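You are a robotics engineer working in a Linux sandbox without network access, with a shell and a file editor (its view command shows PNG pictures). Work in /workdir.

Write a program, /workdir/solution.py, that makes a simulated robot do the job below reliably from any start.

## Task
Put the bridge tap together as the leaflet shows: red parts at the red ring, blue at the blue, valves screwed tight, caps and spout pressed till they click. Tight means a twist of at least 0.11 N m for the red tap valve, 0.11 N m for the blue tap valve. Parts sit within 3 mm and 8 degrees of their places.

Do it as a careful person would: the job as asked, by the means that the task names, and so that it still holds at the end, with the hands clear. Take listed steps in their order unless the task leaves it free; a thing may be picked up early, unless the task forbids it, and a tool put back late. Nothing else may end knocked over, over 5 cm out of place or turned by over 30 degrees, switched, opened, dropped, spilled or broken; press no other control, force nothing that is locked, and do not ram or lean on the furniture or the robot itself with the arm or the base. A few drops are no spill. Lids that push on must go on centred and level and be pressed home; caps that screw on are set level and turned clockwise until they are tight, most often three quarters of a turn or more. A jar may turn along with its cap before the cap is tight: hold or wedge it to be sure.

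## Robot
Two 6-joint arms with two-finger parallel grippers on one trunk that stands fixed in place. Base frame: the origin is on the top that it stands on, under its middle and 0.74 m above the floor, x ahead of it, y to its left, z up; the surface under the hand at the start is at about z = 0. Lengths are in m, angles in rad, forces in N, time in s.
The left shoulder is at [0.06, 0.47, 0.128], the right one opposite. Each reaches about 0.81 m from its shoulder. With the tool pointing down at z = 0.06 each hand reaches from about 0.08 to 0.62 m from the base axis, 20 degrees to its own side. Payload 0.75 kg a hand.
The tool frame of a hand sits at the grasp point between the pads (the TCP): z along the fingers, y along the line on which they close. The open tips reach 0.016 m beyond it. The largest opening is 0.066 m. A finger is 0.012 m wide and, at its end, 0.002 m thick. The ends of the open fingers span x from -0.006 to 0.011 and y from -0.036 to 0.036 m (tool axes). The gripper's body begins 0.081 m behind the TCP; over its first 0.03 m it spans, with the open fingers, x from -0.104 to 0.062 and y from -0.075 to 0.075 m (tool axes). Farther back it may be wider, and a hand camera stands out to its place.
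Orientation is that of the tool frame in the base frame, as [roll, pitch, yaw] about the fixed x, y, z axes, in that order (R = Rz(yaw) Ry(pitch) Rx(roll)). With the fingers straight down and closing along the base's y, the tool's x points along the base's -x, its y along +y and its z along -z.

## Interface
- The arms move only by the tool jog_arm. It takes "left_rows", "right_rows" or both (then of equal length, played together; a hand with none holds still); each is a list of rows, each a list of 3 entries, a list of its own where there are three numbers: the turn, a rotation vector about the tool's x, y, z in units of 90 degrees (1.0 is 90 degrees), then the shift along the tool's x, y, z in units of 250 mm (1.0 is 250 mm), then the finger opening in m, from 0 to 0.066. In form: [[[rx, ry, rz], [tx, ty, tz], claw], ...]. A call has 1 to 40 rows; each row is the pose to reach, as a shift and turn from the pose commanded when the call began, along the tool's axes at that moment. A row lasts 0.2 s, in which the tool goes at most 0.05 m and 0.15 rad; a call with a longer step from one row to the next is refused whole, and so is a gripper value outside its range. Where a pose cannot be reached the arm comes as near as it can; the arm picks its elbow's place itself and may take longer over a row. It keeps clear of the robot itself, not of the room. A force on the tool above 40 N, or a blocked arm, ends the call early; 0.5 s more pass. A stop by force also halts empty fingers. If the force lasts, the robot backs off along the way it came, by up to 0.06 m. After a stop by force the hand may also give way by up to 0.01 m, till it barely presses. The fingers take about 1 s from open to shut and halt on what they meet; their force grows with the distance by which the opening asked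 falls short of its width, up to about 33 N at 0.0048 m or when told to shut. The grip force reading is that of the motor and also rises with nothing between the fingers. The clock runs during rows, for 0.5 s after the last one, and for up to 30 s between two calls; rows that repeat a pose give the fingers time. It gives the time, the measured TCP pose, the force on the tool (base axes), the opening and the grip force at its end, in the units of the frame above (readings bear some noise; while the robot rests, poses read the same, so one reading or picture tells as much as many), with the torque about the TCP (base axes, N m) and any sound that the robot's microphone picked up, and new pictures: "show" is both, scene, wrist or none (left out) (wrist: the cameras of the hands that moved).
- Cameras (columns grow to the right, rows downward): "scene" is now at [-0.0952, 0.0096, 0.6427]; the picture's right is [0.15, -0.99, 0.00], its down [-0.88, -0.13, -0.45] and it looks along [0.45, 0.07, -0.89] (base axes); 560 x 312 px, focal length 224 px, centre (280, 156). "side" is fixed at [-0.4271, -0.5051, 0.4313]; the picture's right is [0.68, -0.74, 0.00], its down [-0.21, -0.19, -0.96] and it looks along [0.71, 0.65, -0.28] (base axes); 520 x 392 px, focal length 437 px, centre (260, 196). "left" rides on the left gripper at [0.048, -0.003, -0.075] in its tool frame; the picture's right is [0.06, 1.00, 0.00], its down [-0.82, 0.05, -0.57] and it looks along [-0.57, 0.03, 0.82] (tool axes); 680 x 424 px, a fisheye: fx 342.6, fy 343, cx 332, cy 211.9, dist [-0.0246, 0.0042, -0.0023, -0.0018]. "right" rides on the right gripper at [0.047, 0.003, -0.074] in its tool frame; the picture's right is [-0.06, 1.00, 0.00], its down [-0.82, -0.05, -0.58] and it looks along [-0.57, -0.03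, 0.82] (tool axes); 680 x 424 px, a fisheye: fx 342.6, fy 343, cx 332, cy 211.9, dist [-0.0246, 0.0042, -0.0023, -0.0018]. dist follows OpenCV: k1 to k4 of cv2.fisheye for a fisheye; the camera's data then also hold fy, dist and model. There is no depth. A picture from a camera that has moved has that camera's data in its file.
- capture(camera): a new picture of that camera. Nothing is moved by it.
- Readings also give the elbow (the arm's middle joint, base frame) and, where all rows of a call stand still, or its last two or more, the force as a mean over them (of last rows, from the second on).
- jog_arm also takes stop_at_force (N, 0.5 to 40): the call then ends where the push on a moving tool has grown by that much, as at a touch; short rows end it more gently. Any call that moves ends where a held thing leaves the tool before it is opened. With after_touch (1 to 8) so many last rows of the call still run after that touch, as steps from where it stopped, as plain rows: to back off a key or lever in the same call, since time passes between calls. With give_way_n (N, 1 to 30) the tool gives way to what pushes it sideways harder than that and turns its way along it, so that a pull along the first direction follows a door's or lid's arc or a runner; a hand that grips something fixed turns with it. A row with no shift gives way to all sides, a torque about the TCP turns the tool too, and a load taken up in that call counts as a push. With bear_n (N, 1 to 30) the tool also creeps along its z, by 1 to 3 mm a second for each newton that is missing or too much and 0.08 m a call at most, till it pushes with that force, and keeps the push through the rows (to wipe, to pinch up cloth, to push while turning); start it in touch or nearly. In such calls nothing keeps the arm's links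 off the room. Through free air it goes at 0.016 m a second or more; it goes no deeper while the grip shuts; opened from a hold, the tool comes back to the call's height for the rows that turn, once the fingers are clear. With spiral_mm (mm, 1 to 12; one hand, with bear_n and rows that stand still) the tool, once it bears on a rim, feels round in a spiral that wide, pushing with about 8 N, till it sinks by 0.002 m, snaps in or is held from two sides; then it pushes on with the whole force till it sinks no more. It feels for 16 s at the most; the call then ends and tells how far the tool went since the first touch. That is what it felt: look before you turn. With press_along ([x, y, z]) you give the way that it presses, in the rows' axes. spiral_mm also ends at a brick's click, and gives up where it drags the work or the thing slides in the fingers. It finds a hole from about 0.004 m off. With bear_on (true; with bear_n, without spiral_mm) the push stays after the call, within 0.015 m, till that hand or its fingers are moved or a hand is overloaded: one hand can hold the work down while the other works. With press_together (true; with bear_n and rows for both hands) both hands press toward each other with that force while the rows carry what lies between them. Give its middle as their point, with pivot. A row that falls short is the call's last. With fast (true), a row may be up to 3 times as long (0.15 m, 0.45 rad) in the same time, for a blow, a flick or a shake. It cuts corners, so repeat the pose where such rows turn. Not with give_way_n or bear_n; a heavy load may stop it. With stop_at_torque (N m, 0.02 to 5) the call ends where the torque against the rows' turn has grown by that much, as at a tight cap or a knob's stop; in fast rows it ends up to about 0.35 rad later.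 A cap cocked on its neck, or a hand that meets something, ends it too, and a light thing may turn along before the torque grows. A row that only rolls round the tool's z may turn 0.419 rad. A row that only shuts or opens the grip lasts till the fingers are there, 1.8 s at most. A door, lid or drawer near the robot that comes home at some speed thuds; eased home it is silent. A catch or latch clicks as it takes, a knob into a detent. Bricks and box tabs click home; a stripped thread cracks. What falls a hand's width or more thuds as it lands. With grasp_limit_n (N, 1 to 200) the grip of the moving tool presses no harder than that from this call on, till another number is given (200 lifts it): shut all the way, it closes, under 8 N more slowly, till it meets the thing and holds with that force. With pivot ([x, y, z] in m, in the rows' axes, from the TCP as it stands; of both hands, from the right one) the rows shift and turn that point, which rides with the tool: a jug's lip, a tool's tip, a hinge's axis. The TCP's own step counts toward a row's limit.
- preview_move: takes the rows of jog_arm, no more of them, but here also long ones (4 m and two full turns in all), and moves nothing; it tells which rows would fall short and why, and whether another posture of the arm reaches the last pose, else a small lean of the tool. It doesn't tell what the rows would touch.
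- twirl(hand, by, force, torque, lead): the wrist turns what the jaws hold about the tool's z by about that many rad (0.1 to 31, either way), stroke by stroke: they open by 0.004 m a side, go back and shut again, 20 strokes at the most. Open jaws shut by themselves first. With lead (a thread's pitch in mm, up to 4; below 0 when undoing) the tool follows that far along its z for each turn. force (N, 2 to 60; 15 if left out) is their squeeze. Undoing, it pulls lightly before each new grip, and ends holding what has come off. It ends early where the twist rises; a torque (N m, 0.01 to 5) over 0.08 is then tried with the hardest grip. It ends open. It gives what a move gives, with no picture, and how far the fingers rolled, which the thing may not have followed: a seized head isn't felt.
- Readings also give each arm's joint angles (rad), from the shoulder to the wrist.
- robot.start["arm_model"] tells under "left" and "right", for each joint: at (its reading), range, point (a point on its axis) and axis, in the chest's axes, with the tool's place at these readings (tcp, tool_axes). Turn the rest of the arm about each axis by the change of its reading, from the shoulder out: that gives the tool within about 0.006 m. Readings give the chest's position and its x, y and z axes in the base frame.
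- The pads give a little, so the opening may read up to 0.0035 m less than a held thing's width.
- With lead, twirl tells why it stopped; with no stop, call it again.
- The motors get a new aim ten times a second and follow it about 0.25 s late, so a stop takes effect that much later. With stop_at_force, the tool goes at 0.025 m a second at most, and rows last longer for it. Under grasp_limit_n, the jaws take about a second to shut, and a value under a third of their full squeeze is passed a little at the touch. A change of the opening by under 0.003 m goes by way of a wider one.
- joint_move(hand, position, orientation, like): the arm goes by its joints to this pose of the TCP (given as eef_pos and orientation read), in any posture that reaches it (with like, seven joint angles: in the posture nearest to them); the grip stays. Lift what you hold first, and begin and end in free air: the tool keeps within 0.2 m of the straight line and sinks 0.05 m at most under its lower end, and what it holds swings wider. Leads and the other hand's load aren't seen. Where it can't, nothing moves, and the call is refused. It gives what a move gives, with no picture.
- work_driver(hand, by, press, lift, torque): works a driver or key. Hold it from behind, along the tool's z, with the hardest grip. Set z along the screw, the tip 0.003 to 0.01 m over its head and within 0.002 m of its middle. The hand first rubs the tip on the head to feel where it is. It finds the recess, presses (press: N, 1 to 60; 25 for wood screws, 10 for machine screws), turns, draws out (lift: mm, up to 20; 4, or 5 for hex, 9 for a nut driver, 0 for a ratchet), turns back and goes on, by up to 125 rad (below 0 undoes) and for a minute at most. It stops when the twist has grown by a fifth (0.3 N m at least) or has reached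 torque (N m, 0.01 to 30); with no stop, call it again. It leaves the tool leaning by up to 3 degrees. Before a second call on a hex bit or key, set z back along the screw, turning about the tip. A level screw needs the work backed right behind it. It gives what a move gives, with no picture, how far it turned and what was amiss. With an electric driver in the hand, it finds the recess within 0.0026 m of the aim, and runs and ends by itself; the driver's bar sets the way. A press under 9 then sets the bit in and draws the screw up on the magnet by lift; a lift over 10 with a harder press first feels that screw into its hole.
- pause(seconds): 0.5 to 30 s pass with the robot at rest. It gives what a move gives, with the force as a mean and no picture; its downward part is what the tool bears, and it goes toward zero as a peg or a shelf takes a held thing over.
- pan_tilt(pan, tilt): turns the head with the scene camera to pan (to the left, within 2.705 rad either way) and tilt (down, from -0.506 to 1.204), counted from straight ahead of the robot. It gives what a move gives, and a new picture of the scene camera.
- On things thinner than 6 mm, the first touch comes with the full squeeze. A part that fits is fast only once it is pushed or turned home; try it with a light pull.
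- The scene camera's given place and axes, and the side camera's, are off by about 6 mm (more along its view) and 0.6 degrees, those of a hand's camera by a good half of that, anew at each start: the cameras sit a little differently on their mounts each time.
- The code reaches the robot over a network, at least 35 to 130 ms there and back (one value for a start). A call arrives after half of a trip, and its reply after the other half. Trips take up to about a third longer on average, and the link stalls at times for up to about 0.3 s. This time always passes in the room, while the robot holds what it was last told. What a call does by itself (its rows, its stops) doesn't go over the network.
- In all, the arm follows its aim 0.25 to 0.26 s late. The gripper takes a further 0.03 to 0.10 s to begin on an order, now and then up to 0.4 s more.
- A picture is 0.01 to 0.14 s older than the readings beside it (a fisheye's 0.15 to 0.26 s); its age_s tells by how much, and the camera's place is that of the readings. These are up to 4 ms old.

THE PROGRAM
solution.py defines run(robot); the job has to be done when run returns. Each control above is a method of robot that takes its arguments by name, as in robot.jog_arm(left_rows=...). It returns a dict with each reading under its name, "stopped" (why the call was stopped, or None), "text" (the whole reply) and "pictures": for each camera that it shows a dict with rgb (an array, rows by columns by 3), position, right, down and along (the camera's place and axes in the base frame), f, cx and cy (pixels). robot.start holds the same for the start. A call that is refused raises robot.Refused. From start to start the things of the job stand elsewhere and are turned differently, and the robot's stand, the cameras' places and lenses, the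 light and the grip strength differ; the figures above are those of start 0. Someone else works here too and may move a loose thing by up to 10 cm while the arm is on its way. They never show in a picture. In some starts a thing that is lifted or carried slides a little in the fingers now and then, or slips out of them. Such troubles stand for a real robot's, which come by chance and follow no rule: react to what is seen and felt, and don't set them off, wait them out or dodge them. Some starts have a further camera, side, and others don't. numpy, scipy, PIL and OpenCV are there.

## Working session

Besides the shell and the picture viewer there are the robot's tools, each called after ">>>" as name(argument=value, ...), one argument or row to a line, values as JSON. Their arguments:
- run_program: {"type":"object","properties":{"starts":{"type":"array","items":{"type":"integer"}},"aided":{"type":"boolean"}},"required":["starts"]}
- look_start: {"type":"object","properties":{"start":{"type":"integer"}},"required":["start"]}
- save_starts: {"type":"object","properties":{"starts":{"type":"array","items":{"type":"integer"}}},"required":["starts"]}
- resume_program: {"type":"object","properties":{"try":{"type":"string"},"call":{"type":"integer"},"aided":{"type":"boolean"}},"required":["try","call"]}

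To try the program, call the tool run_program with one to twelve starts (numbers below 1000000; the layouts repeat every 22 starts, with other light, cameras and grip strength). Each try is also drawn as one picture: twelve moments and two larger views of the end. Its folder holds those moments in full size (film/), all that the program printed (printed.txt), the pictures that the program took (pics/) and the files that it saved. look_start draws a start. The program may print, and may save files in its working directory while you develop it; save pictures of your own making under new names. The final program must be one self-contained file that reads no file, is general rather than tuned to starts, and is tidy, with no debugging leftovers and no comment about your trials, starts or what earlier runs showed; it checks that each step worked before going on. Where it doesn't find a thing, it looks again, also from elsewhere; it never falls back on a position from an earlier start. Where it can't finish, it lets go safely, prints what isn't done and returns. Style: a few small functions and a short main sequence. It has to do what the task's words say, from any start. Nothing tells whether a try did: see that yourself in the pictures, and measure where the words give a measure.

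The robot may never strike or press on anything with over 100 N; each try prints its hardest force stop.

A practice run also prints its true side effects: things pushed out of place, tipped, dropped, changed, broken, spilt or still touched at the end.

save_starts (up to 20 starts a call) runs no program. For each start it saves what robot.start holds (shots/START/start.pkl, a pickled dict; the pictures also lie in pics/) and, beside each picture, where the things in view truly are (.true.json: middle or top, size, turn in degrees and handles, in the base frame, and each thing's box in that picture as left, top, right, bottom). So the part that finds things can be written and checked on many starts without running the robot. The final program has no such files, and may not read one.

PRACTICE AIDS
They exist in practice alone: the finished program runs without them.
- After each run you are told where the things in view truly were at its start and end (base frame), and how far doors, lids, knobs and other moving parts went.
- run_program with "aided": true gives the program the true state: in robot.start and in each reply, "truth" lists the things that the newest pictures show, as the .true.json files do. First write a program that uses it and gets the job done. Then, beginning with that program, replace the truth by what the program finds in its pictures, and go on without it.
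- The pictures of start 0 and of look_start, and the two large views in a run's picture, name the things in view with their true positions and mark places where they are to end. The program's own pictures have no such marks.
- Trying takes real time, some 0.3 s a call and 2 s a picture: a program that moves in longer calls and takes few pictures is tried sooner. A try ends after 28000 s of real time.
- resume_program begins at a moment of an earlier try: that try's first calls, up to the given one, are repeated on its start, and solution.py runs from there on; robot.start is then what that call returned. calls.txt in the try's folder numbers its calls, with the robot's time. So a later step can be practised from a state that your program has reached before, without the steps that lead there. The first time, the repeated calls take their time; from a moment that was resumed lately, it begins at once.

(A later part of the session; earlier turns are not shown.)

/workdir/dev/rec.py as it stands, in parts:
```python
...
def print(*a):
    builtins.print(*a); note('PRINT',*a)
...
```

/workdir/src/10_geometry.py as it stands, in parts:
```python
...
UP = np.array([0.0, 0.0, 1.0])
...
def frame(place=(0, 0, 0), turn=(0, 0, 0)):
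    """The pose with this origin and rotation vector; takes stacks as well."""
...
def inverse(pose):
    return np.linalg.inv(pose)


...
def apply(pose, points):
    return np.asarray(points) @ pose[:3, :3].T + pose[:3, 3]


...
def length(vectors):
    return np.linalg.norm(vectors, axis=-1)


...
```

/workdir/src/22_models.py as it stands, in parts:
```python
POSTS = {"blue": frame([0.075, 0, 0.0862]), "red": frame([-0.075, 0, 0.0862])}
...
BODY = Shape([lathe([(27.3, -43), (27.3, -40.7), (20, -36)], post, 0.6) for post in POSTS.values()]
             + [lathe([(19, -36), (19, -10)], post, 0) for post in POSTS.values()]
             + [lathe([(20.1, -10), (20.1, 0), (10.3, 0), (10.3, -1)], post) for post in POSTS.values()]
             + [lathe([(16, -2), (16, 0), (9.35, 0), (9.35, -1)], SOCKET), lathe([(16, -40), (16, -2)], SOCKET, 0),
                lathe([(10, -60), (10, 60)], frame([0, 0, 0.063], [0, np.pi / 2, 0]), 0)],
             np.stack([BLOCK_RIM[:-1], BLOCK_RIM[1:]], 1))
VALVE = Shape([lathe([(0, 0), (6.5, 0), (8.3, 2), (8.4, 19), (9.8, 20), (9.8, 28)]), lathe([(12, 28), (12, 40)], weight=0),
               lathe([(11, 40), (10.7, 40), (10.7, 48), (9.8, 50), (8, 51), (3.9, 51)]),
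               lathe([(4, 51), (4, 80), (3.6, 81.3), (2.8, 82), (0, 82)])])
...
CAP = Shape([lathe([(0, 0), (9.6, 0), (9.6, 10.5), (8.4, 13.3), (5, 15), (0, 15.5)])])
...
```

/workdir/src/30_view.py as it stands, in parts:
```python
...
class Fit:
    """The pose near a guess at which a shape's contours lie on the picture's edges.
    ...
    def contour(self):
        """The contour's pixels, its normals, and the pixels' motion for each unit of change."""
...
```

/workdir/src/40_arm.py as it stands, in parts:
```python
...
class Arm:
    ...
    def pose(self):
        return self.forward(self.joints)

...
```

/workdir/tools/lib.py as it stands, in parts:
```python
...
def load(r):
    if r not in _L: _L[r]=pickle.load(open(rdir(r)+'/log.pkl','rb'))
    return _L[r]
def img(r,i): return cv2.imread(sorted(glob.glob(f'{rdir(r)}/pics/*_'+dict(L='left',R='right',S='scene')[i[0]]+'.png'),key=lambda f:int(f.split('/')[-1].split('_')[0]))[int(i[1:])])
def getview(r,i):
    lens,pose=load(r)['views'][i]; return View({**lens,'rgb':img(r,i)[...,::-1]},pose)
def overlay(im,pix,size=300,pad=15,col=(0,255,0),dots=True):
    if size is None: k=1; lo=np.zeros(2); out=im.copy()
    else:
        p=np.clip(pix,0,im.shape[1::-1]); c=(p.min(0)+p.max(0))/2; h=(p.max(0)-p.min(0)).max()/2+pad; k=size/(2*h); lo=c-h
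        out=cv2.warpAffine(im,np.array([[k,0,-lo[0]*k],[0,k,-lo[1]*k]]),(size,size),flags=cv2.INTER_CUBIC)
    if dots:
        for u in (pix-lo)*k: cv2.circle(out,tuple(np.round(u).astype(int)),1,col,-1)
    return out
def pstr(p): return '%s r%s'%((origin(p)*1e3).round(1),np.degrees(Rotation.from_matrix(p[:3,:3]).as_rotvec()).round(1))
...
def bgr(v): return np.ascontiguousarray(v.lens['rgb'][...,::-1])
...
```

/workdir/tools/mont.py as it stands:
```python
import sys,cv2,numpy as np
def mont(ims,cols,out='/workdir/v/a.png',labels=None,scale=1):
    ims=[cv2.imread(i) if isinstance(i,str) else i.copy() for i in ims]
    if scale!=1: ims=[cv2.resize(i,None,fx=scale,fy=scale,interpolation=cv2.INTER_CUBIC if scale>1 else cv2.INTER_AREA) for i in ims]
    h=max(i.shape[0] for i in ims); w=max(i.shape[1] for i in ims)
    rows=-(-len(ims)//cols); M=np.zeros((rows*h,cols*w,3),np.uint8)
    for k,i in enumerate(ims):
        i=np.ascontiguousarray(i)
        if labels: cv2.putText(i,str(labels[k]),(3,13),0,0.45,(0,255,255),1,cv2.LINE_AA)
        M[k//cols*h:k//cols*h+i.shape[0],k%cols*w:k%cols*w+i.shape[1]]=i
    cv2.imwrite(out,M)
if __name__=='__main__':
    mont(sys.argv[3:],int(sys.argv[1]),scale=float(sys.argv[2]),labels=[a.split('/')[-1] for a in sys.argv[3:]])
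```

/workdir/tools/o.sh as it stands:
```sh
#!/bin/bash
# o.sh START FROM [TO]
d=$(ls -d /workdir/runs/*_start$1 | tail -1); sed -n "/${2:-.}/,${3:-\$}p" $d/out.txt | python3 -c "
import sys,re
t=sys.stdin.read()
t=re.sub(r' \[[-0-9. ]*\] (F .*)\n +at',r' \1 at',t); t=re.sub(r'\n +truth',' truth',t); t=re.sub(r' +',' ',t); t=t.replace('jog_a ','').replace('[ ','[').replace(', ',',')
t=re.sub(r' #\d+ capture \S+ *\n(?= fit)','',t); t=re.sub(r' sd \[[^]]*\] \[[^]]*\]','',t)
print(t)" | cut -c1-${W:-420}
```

```bash
cd /workdir && W=600 tools/o.sh 0 'torque grew' | sed -E 's/,\(\[0.14[0-9]*,0.05[0-9]*,0.047\][^)]*\)//; s/,.press_along.: [^]]*\]//' | grep -v "w3[56]\.. 0\|w65\|w66\|joint"
```

```text
 #86 t190 l 16 {'stop_at_torque': 0.15} F [-2.2,10.7,-3.4] Tz -0.05 w21.0 32.8 ['stopped in row 9 (left hand): the torque grew by the amount asked; the commanded pose is now the measured one'] at [151.2 -15.9 103.2] err [0. 0. 0.]
 #87 t201 l 30 {'stop_at_torque': 0.3} F [1.0,-3.3,2.3] Tz -0.18 w21.1 33.0 ['stopped in row 30 (left hand): the torque grew by the amount asked; the commanded pose is now the measured one'] at [155.1 -15.9 103.4] err [0. 0. 0.]
 #88 t202 l 1 F [-0.7,2.0,-1.8] Tz 0.02 w50.1 0.0 at [154.8 -16.1 103.6] err [-0.3 -0.2 0.2]
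 #89 t204 l 6 F [-0.7,4.0,-4.8] Tz 0.02 w50.1 0.0 at [154.5 -17. 175.3] err [-0.3 -0.9 1.7]
 #90 capture ['L11'] truth [([0.15,-0.022,0.099],24.0,0,[0.058,0.14])]
== {'name': 'valve shroud','centre': [0.224,0.405,0.022],'size': [0.038,0.036,0.026],'yaw': -171.0,'tilt': 0,'foot_top_z': [0.009,0.035]}
 #91 t208 l 18 F [5.2,-2.3,3.6] Tz -0.05 w50.1 0.0 at [217.3 405.6 220.8] err [-6.7 0.6 0.8]
 #93 t211 l 7 F [0.7,-0.5,4.7] Tz -0.09 w50.1 0.0 at [226.5 404.7 93.9] err [0.2 0.7 0.9]
 fit shroud L12 q0.08 [228.8 397.1 9.8] r[0.1 0.1 -21.6] chg [7.4 -5.6 0.8] [0.1 0.2 0. ]
 #95 t213 l 5 F [0.2,-1.0,5.2] Tz -0.03 w50.1 0.0 at [231. 396.1 65. ] err [-0.1 0. 1.2]
 #96 t214 l 5 F [0.6,-0.3,5.0] Tz -0.14 w50.1 0.0 at [230.9 396.9 34.9] err [-0.2 0.8 1.1]
 #97 t216 l 1 F [1.8,0.3,3.0] Tz 0.03 w0.0 23.7 at [231.2 396.2 33.9] err [0. 0.2 0.1]
 #98 t218 l 8 F [1.6,0.3,-6.6] Tz 0.06 w0.0 24.1 at [231.7 395.3 154.3] err [0.5 -0.8 0.5]
 fit held shroud L13 q0.06 [226.8 396.9 129.9] r[0.2 0.3 -21.5] chg [2.5 -0.4 0.4] [0. 0.7 0. ] truth [([0.287,0.335,0.022],-169.0,0,[0.009,0.035]),([0.309,0.101,0.013],78.0,0,[0.0,0.026])]
 #100 t220 l 5 F [0.8,-1.5,-5.7] Tz 0.04 w0.0 24.9 at [231.7 394.7 220.1] err [0. -0.7 0.1]
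 #101 t224 l 18 F [-4.1,17.5,-7.6] Tz 0.02 w0.0 24.2 at [154.6 -25.3 209.9] err [0.8 -0.4 -0.1]
 #102 t226 l 5 F [4.7,-19.2,4.2] Tz 0.02 w0.0 24.6 at [154.3 -24.8 180.5] err [0.5 0.1 1.1]
 fit body L14 q0.41 [147.6 57. 0.1] r[0.6 0.9 -87. ] chg [-2.4 -0. 0.1] [-0.2 0.9 -0.4]
seated tool [153.5 -24.4 109.2] r[-114.8 -138.4 -0.2]
 #104 t228 l 8 F [0.5,-1.7,21.1] Tz -0.01 w0.0 24.2 at [154.2 -23.4 156.8] err [-1.3 1. 12.6]
 #105 capture ['L15'] truth [([0.287,0.335,0.022],-169.0,0,[0.009,0.035]),([0.309,0.101,0.013],78.0,0,[0.0,0.026])]
 #106 t230 l 6 F [-0.1,0.8,29.0] Tz 0.01 w0.0 23.9 at [154.2 -23.3 156.8] err [-1.3 1.1 21.5]
 #107 capture ['L16'] truth [([0.287,0.335,0.022],-169.0,0,[0.009,0.035]),([0.309,0.101,0.013],78.0,0,[0.0,0.026])]
 #108 t247 l 2 {'bear_n': 10,'spiral_mm': 4} F [7.8,-15.6,12.1] Tz -0.04 w0.0 23.9 ['the left tool went since the first touch: [-0.0021,0.0053,0.0]'] at [152. -18.2 156.6] err [0. 0. 0.]
 #109 capture ['L17'] truth [([0.287,0.335,0.022],-169.0,0,[0.009,0.035]),([0.309,0.101,0.013],78.0,0,[0.0,0.026])]
 #110 t250 l 8 {'bear_n': 20} F [4.3,-1.4,25.1] Tz -0.05 w0.0 24.3 at [152.1 -17.9 156.5] err [0. 0. 0.]
 #111 capture ['L18'] truth [([0.287,0.335,0.022],-169.0,0,[0.009,0.035]),([0.309,0.101,0.013],78.0,0,[0.0,0.026])]
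 #112 t251 l 1 F [0.6,-7.4,-1.9] Tz -0.02 w15.0 0.0 at [140.3 -21.2 158.6] err [-11.8 -3.4 2.1]
 #113 t253 l 6 F [-2.8,15.0,-6.5] Tz 0.04 w15.0 0.1 at [130.9 -24.6 218.7] err [-9.4 -3.3 10. ]
 #114 capture ['L19'] truth [([0.287,0.335,0.022],-169.0,0,[0.009,0.035]),([0.309,0.101,0.013],78.0,0,[0.0,0.026])]
 #115 t254 l 4 F [-2.0,13.0,-6.6] Tz 0.06 w15.0 0.0 at [120.8 -22. 250.2] err [-9.4 -2.4 10.2]
== {'name': 'cross head','centre': [0.395,0.165,0.01],'size': [0.058,0.058,0.02],'yaw': -121.0,'tilt': 0,'foot_top_z': [0.0,0.02]}
 #116 t257 l 12 F [12.6,-12.1,5.3] Tz -0.06 w15.0 0.0 at [387.3 158.5 224.1] err [-7.7 -6.5 4.1]
 #118 t260 l 8 F [1.8,-2.7,4.2] Tz 0.04 w15.0 0.0 at [394.1 163.7 83.2] err [-1.5 1.2 -0.8]
 fit head L20 q0.44 [397.5 168.4 0.1] r[0.3 -0.1 -122.8] chg [-4.2 0.4 0.1] [0.2 0.2 -1.8]
 #120 t262 l 5 F [1.2,-1.7,4.9] Tz 0.03 w15.0 0.2 at [398.2 166.3 54.8] err [0.3 0.4 0.6]
 #121 t264 l 5 F [-1.4,1.8,25.2] Tz -0.14 w15.7 2.8 at [400.2 164.4 38.1] err [2.3 -1.5 13.9]
 #122 t265 l 1 F [-3.7,2.2,21.9] Tz 0.0 w0.0 26.2 at [399.1 161.1 38.3] err [1.2 -4.9 14.2]
 #123 t267 l 8 F [1.3,-0.3,-5.3] Tz 0.03 w0.0 26.5 at [398.7 165.6 145.9] err [0.8 -0.4 1.8]
 fit held head L21 q0.10 [398.4 173. 120.9] r[1.3 0.9 -123.5] chg [4.4 0.9 1.1] [-0.2 1.1 0.8] truth [([0.403,0.161,0.01],-120.0,0,[0.0,0.02]),([0.239,0.546,0.01],67.0,0,[0.0,0.02])]
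 #125 t270 l 8 F [1.4,-2.2,-5.8] Tz 0.01 w0.0 25.9 at [398.5 165.6 221.7] err [-0.2 -0. 1.7]
 #126 t273 l 12 F [-3.0,18.1,-7.3] Tz 0.05 w0.0 25.0 at [153.1 -26.3 210.3] err [0.4 -0.2 0.3]
 #127 t274 l 5 F [5.2,-21.4,4.7] Tz -0.01 w0.0 26.0 at [152.8 -25.2 182.1] err [0.1 0.9 1.8]
 fit body L22 q0.43 [147.5 56.7 0. ] r[0.5 1. -87. ] chg [-2.1 -0.1 0. ] [-0.3 1. -0.4]
seated tool [152.8 -26.5 135.9] r[-114.7 -138.3 0.6]
 #129 t276 l 5 F [-1.3,3.9,0.4] Tz 0.04 w0.0 25.6 at [152.2 -23.8 168.4] err [-0.6 0.7 -0.5]
 #130 capture ['L23'] truth [([0.403,0.161,0.01],-120.0,0,[0.0,0.02]),([0.239,0.546,0.01],67.0,0,[0.0,0.02])]
 #131 t279 l 7 F [2.3,-6.2,4.0] Tz 0.0 w0.0 26.0 at [152.4 -23.9 160.4] err [-0.4 0.5 0.5]
 #132 capture ['L24'] truth [([0.403,0.161,0.01],-120.0,0,[0.0,0.02]),([0.239,0.546,0.01],67.0,0,[0.0,0.02])]
 #133 t291 l 2 {'bear_n': 10,'spiral_mm': 4} F [2.7,-2.8,7.5] Tz 0.0 w0.0 26.1 ['the left tool went since the first touch: [-0.0025,0.0094,-0.0001]'] at [149.9 -15. 156.8] err [0. 0. 0.]
 #134 capture ['L25'] truth [([0.403,0.161,0.01],-120.0,0,[0.0,0.02]),([0.239,0.546,0.01],67.0,0,[0.0,0.02])]
 #135 t293 l 8 {'bear_n': 20} F [2.7,-0.4,25.2] Tz 0.0 w0.0 25.5 at [149.9 -14.6 156.5] err [0. 0. 0.]
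 #136 capture ['L26'] truth [([0.403,0.161,0.01],-120.0,0,[0.0,0.02]),([0.239,0.546,0.01],67.0,0,[0.0,0.02])]
 #137 t295 l 1 F [1.0,-8.3,-2.2] Tz 0.04 w15.0 0.1 at [142.7 -17.6 160.2] err [-7.2 -3. 3.7]
 #138 t297 l 6 F [-1.6,8.4,-6.3] Tz 0.04 w15.0 0.1 at [137.8 -18.9 221.6] err [-5. -1.3 11.5]
 #139 capture ['L27'] truth [([0.403,0.161,0.01],-120.0,0,[0.0,0.02]),([0.239,0.546,0.01],67.0,0,[0.0,0.02])]
 #140 t298 l 4 F [-3.1,15.3,-7.9] Tz 0.06 w15.0 0.1 at [131.3 -15.3 249. ] err [-5.7 -1.3 9. ]
 #141 t303 l 21 F [8.0,-0.2,5.6] Tz -0.03 w15.0 0.1 at [317.2 469.5 292.5] err [-2.8 -0.5 -7.5]
== {'name': 'blue index cap','centre': [0.346,-0.204,0.017],'size': [0.019,0.019,0.015],'yaw': 106.0,'tilt': 0,'foot_top_z': [0.009,0.024]}
 fit blue index R6 q0.70 [352.4 -199. 8.1] r[-0. -0.2 42.9] chg [8.1 -0.7 -0.9] [-0.1 -0.2 0. ]
 #148 t314 r 1 F [3.2,3.7,6.5] Tz -0.01 w17.4 32.7 at [354.3 -197.5 28.5] err [0.2 -0.2 -0.6]
 #149 t316 r 8 F [0.9,-0.6,-8.1] Tz 0.02 w17.4 32.9 at [354.3 -196.8 149.8] err [0.2 0.6 0.7]
 fit held blue index R7 q0.90 [353.4 -198.1 128.3] r[0.3 -0.7 42.8] chg [-0.7 -0.3 0.5] [0.1 -0.4 0. ] truth [([0.348,-0.203,0.138],107.0,0,[0.13,0.145])]
 #151 t318 r 5 F [1.1,0.7,-6.7] Tz 0.02 w17.4 33.0 at [354.3 -196.8 220.4] err [-0. -0.1 0.4]
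 #152 t321 r 11 F [-2.8,-13.9,-6.5] Tz 0.01 w17.4 32.6 at [152.5 -19.4 209.8] err [0.2 -0.8 -0.2]
 #153 t323 r 5 F [0.3,3.9,4.9] Tz 0.0 w17.4 33.5 at [152.4 -20.1 176.9] err [0. -1.5 0.2]
 fit body R8 q0.56 [147.5 55. 1. ] r[0.4 0.6 -86.5] chg [-0.4 -0.3 1. ] [-0.1 0.7 0.1]
seated tool [152.5 -20. 153.9] r[-113.7 139.5 0.6]
 #155 t325 r 5 F [3.1,17.0,2.2] Tz 0.02 w17.4 33.5 at [154.1 -19.3 168.9] err [0.1 -0.8 2. ]
 #156 capture ['R9'] truth [([0.152,-0.025,0.158],142.0,0,[0.15,0.165])]
 #157 t327 r 7 F [-1.5,-1.0,1.1] Tz -0.01 w17.4 32.9 at [154.2 -18.9 161.1] err [0.1 -0.4 3.2]
 #158 capture ['R10'] truth [([0.152,-0.025,0.15],142.0,1,[0.142,0.157])]
 #159 t349 r 2 {'bear_n': 15,'spiral_mm': 4} F [-0.9,-2.7,-1.2] Tz 0.0 w17.4 32.8 ['the right tool went since the first touch: [0.0279,-0.0172,-0.0644]','stopped in row 2 (right hand): it sank and bears again,or is held from two sides; the commanded pose is now the measured one'] at [182.6 -36.2 93.9] err [0. 0. 0.]
 #160 capture ['R11'] truth [([0.179,-0.043,0.083],144.0,6,[0.074,0.091])]
 #161 t351 r 8 {'bear_n': 25} F [6.3,2.2,19.7] Tz 0.14 w17.4 33.4 at [194.8 -36.4 65.7] err [0. 0. 0.]
 #162 capture ['R12'] truth [([0.191,-0.042,0.054],143.0,7,[0.045,0.063])]
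 #163 t352 r 1 F [7.9,4.6,-3.9] Tz -0.04 w31.4 0.1 at [201.2 -37.9 65.6] err [6.4 -1.6 -0.1]
 #164 t354 r 6 F [-0.2,0.4,-6.2] Tz -0.07 w32.3 0.0 at [190.7 -32.2 120.1] err [-10.5 5.7 4.5]
 #165 capture ['R13'] truth [([0.192,-0.042,0.048],146.0,0,[0.04,0.055])]
 #166 t356 r 7 F [-3.4,-15.7,-8.3] Tz 0.0 w32.3 0.0 at [180.6 -30.1 244. ] err [-10. 2.2 4. ]
cpu 7.1250552350000005
```

```bash
cd /workdir && python3 - <<'E'
import sys; sys.path.insert(0,'/workdir/tools')
from lib import *
r='0'
F=[f for f in load(r)['fits'] if f['id'] in('R8','L14','R7','R5')]
mont([overlay(img(r,f['id']),f['pix'],None) for f in F]+[img(r,'R9'),img(r,'R10')],2,labels=[f['id'] for f in F]+['R9','R10'])
E
tools/o.sh 0 . '==' | grep -E "fit|off"
```

```text
sed: -e expression #1, char 5: unexpected ','
```

View /workdir/v/a.png

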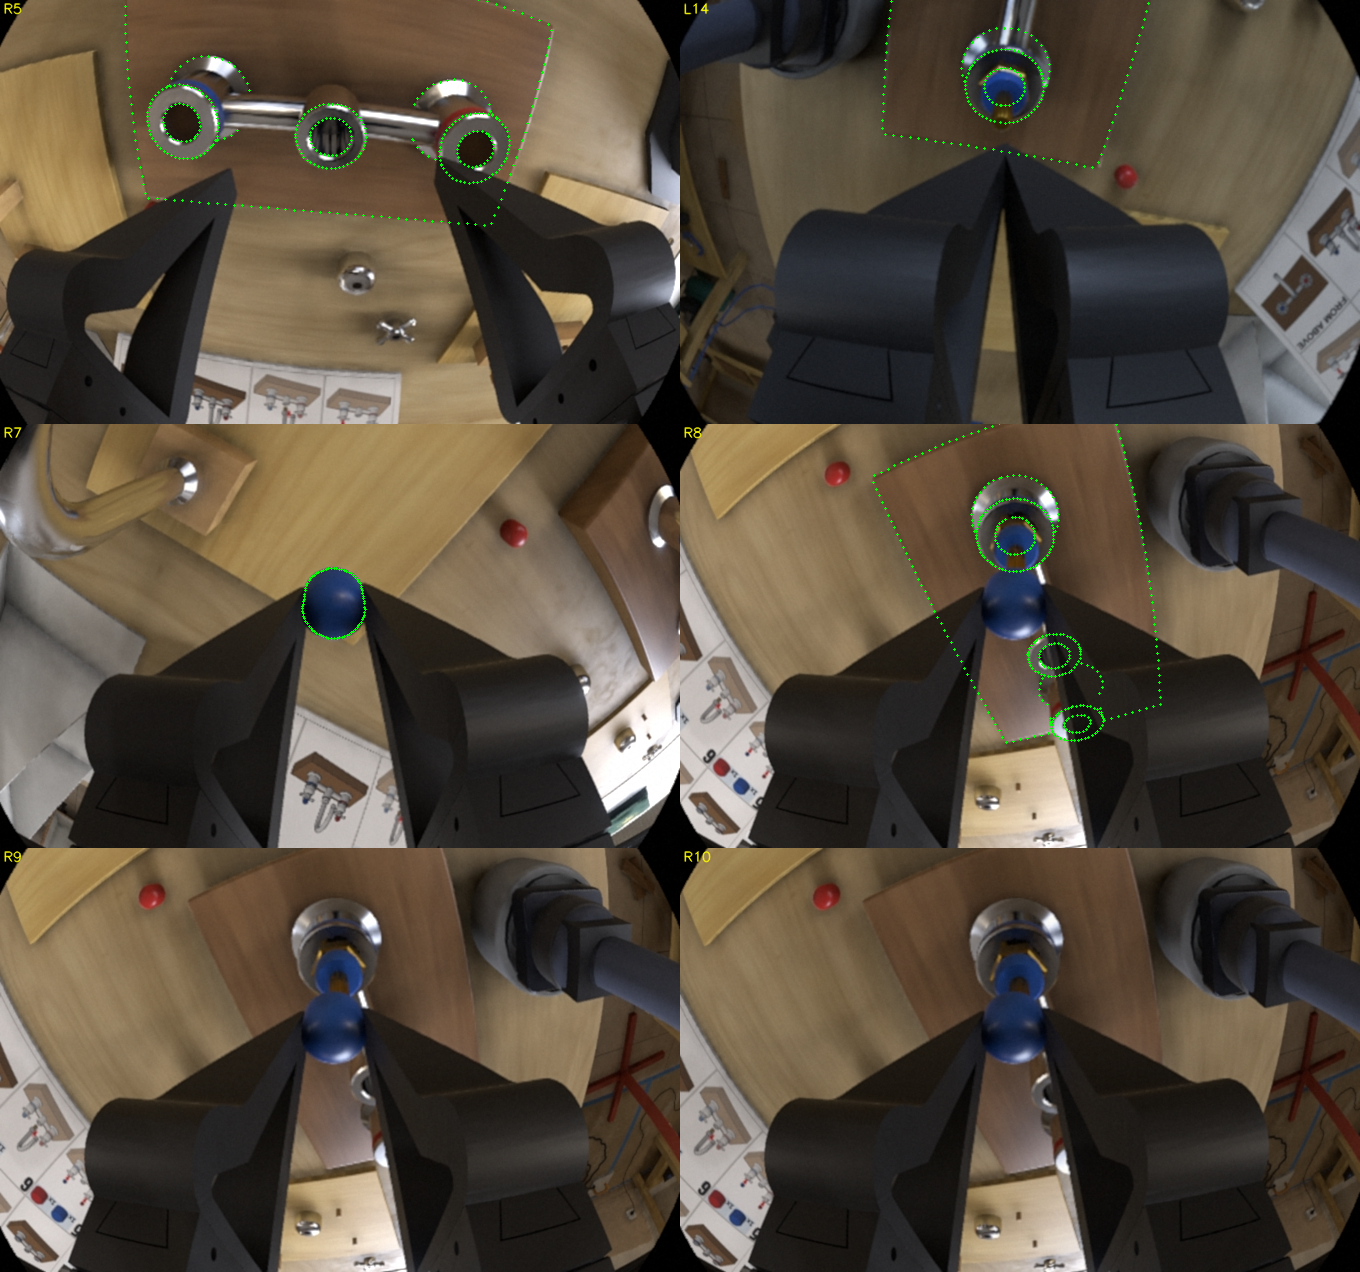

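```bash
cd /workdir && grep -E "fit|off" runs/013_start0/out.txt | head -18 | cut -c1-140; python3 - <<'E'
import sys; sys.path.insert(0,'/workdir/tools')
from lib import *
r='0'; ims=[]
F={f['id']:f for f in load(r)['fits']}
for i,j in (('R8','R8'),('R9','R8'),('R10','R8'),('R13','R8'),('L14','L14'),('L11','L14')):
    v=getview(r,i); b=Fit(v,BODY,F[j]['pose'],(3,3,3,1,1,1)); S=b.pose@POSTS['blue']@frame(-0.028*UP)
    f=Fit(v,VALVE,S,(3,3,1,1,1,0)); print(i,'%.2f %.2f'%(b.quality,f.quality),pstr(b.pose),'tip by body',apply(S,[0,0,.082])*1e3,'by valve',apply(f.pose,[0,0,.082])*1e3)
    pix=np.r_[f.contour()[0]]
    if i in('R8','R9','R10'):
        c=Fit(v,CAP,v.pose@inverse(F['R7']['cam'])@F['R7']['pose'],(2,2,2,1,1,0)); print('   cap',pstr(c.pose),c.quality); pix=np.r_[pix,c.contour()[0]]
    bp=b.contour()[0]; pix=np.r_[pix,bp[length(bp-pix[:20].mean(0))<70]]
    ims.append(overlay(bgr(v),pix,500))
mont(ims,3)
E
```

```text
   fit fingers L1 q0.67 [-1.7 -1.6  1.7] r[ 0.2 -0.  -0.1] chg [-1.7 -1.6  1.7] [ 0.2 -0.  -0.1] sd [0.1 0.1 0.1] [0.2 0.2 0.2]
   fit fingers R1 q0.81 [-8.8  0.   4.9] r[ 0.  -0.1 -0. ] chg [-8.8  0.   4.9] [ 0.  -0.1 -0. ] sd [0.1 0.1 0.1] [0.2 0.2 0.2]
   fit body R2 q0.56 [151.   39.8  -4.3] r[ -2.1  -1.7 -86.1] chg [-5.  -5.7  4. ] [ 0.2  2.5 -0.9] sd [1.3 1.4 0.6] [0.2 0.2 0.2]
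   fit body R3 q0.53 [150.4  56.5   2. ] r[  0.6   0.4 -86.8] chg [-1.   0.3  2. ] [ 0.1  0.7 -0.3] sd [0.5 0.4 0.4] [0.2 0.2 0.2]
   off [0.22, -0.46, -0.01, 0.13, -1.54, 0.71] body [150.   52.9 -86.7]
   fit body R4 q0.58 [150.5  52.4   0.1] r[ -0.4  -0.1 -86.7] chg [0.6 0.5 0.1] [-0.1 -0.3  0. ] sd [0.2 0.3 0.3] [0.2 0.2 0.1]
   off [0.26, -0.53, 0.14, 0.09, -1.73, 0.94] body [150.3  53.  -86.9]
   fit body R5 q0.60 [150.2  53.3  -0.2] r[  0.2  -0.4 -86.9] chg [-0.3 -0.  -0.2] [ 0.4 -0.1 -0. ] sd [0.2 0.3 0.3] [0.2 0.1 0.1]
   off [0.22, -0.53, 0.12, 0.21, -1.72, 0.76] body [149.9  53.2 -86.7]
   fit body L2 q0.56 [123.8  52.4  -0.3] r[ -4.    2.8 -87.5] chg [4.2 5.4 1.5] [4.5 0.  0.8] sd [1.5 1.5 0.8] [0.3 0.3 0.2]
   fit body L3 q0.54 [150.1  50.7   2.4] r[ -0.3   0.1 -86.7] chg [ 2.7 -0.4  2.4] [-0.2 -0.1  0.1] sd [0.4 0.3 0.3] [0.2 0.2 0.1]
   off [-0.75, 0.3, -0.53, 4.49, 0.23, -1.59] body [149.5  53.7 -86.7]
   fit body L4 q0.55 [150.2  52.6  -2.3] r[ -0.3  -0.5 -86.9] chg [ 1.2  0.6 -2.3] [ 0.1 -0.5 -0.2] sd [0.2 0.3 0.3] [0.2 0.2 0.1]
   off [-0.88, 0.25, -0.69, 4.51, 0.62, -1.83] body [148.7  54.1 -86.7]
   fit body L5 q0.53 [149.4  55.3  -1.6] r[ -0.4   0.2 -86.6] chg [-1.1  0.7 -1.6] [-0.4 -0.1  0.1] sd [0.2 0.3 0.4] [0.2 0.2 0.1]
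   off [-1.14, 0.17, -0.67, 4.61, 0.69, -2.18] body [147.8  54.6 -86.6]
   fit blue tap valve L6 q0.64 [325.9 260.9   8.1] r[ -0.    0.5 -38.8] chg [-0.4  3.5 -0.9] [-0.2  0.5  0. ] sd [0.4 0.4 1.3] [0.4 0.5 0. ]
   fit held blue tap valve L7 q0.62 [325.9 261.8 130. ] r[  1.2   2.  -38.6] chg [-1.6  0.6 -0.9] [-0.5  2.1  0. ] sd [0.3 0.1 0.4] [0.2 0.4
R8 0.42 0.42 [147.5  55.    1. ] r[  0.5   0.7 -86.5] tip by body [152.45 -21.67 140.25] by valve [152.25 -20.04 140.18]
   cap [152.3 -23.9 158. ] r[-0.3 -0.1 78.3] 0.6318406582112458
R9 0.42 0.43 [147.3  55.3   1.4] r[  0.6   0.8 -86.4] tip by body [152.41 -21.62 140.41] by valve [152.4  -20.06 140.38]
   cap [153.9 -22.6 150. ] r[ 0.4 -0.4 78.3] 0.6200001964702035
R10 0.44 0.37 [147.4  55.3   1.2] r[  0.5   0.8 -86.4] tip by body [152.6  -21.65 140.28] by valve [152.06 -20.12 140.17]
   cap [153.9 -22.5 141.9] r[ 0.6 -0.7 78.2] 0.6014107552753846
R13 0.33 0.29 [147.7  55.6   0.7] r[  1.    0.2 -86.4] tip by body [151.26 -21.23 139.88] by valve [151.66 -19.   139.96]
L14 0.42 0.45 [147.6  57.2   0.5] r[  0.8   1.1 -87. ] tip by body [152.17 -20.64 139.05] by valve [152.18 -20.2  138.88]
L11 0.49 0.48 [148.5  57.5   0.5] r[  0.1   0.5 -86.9] tip by body [153.14 -18.33 140.22] by valve [152.43 -17.96 140.  ]
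```

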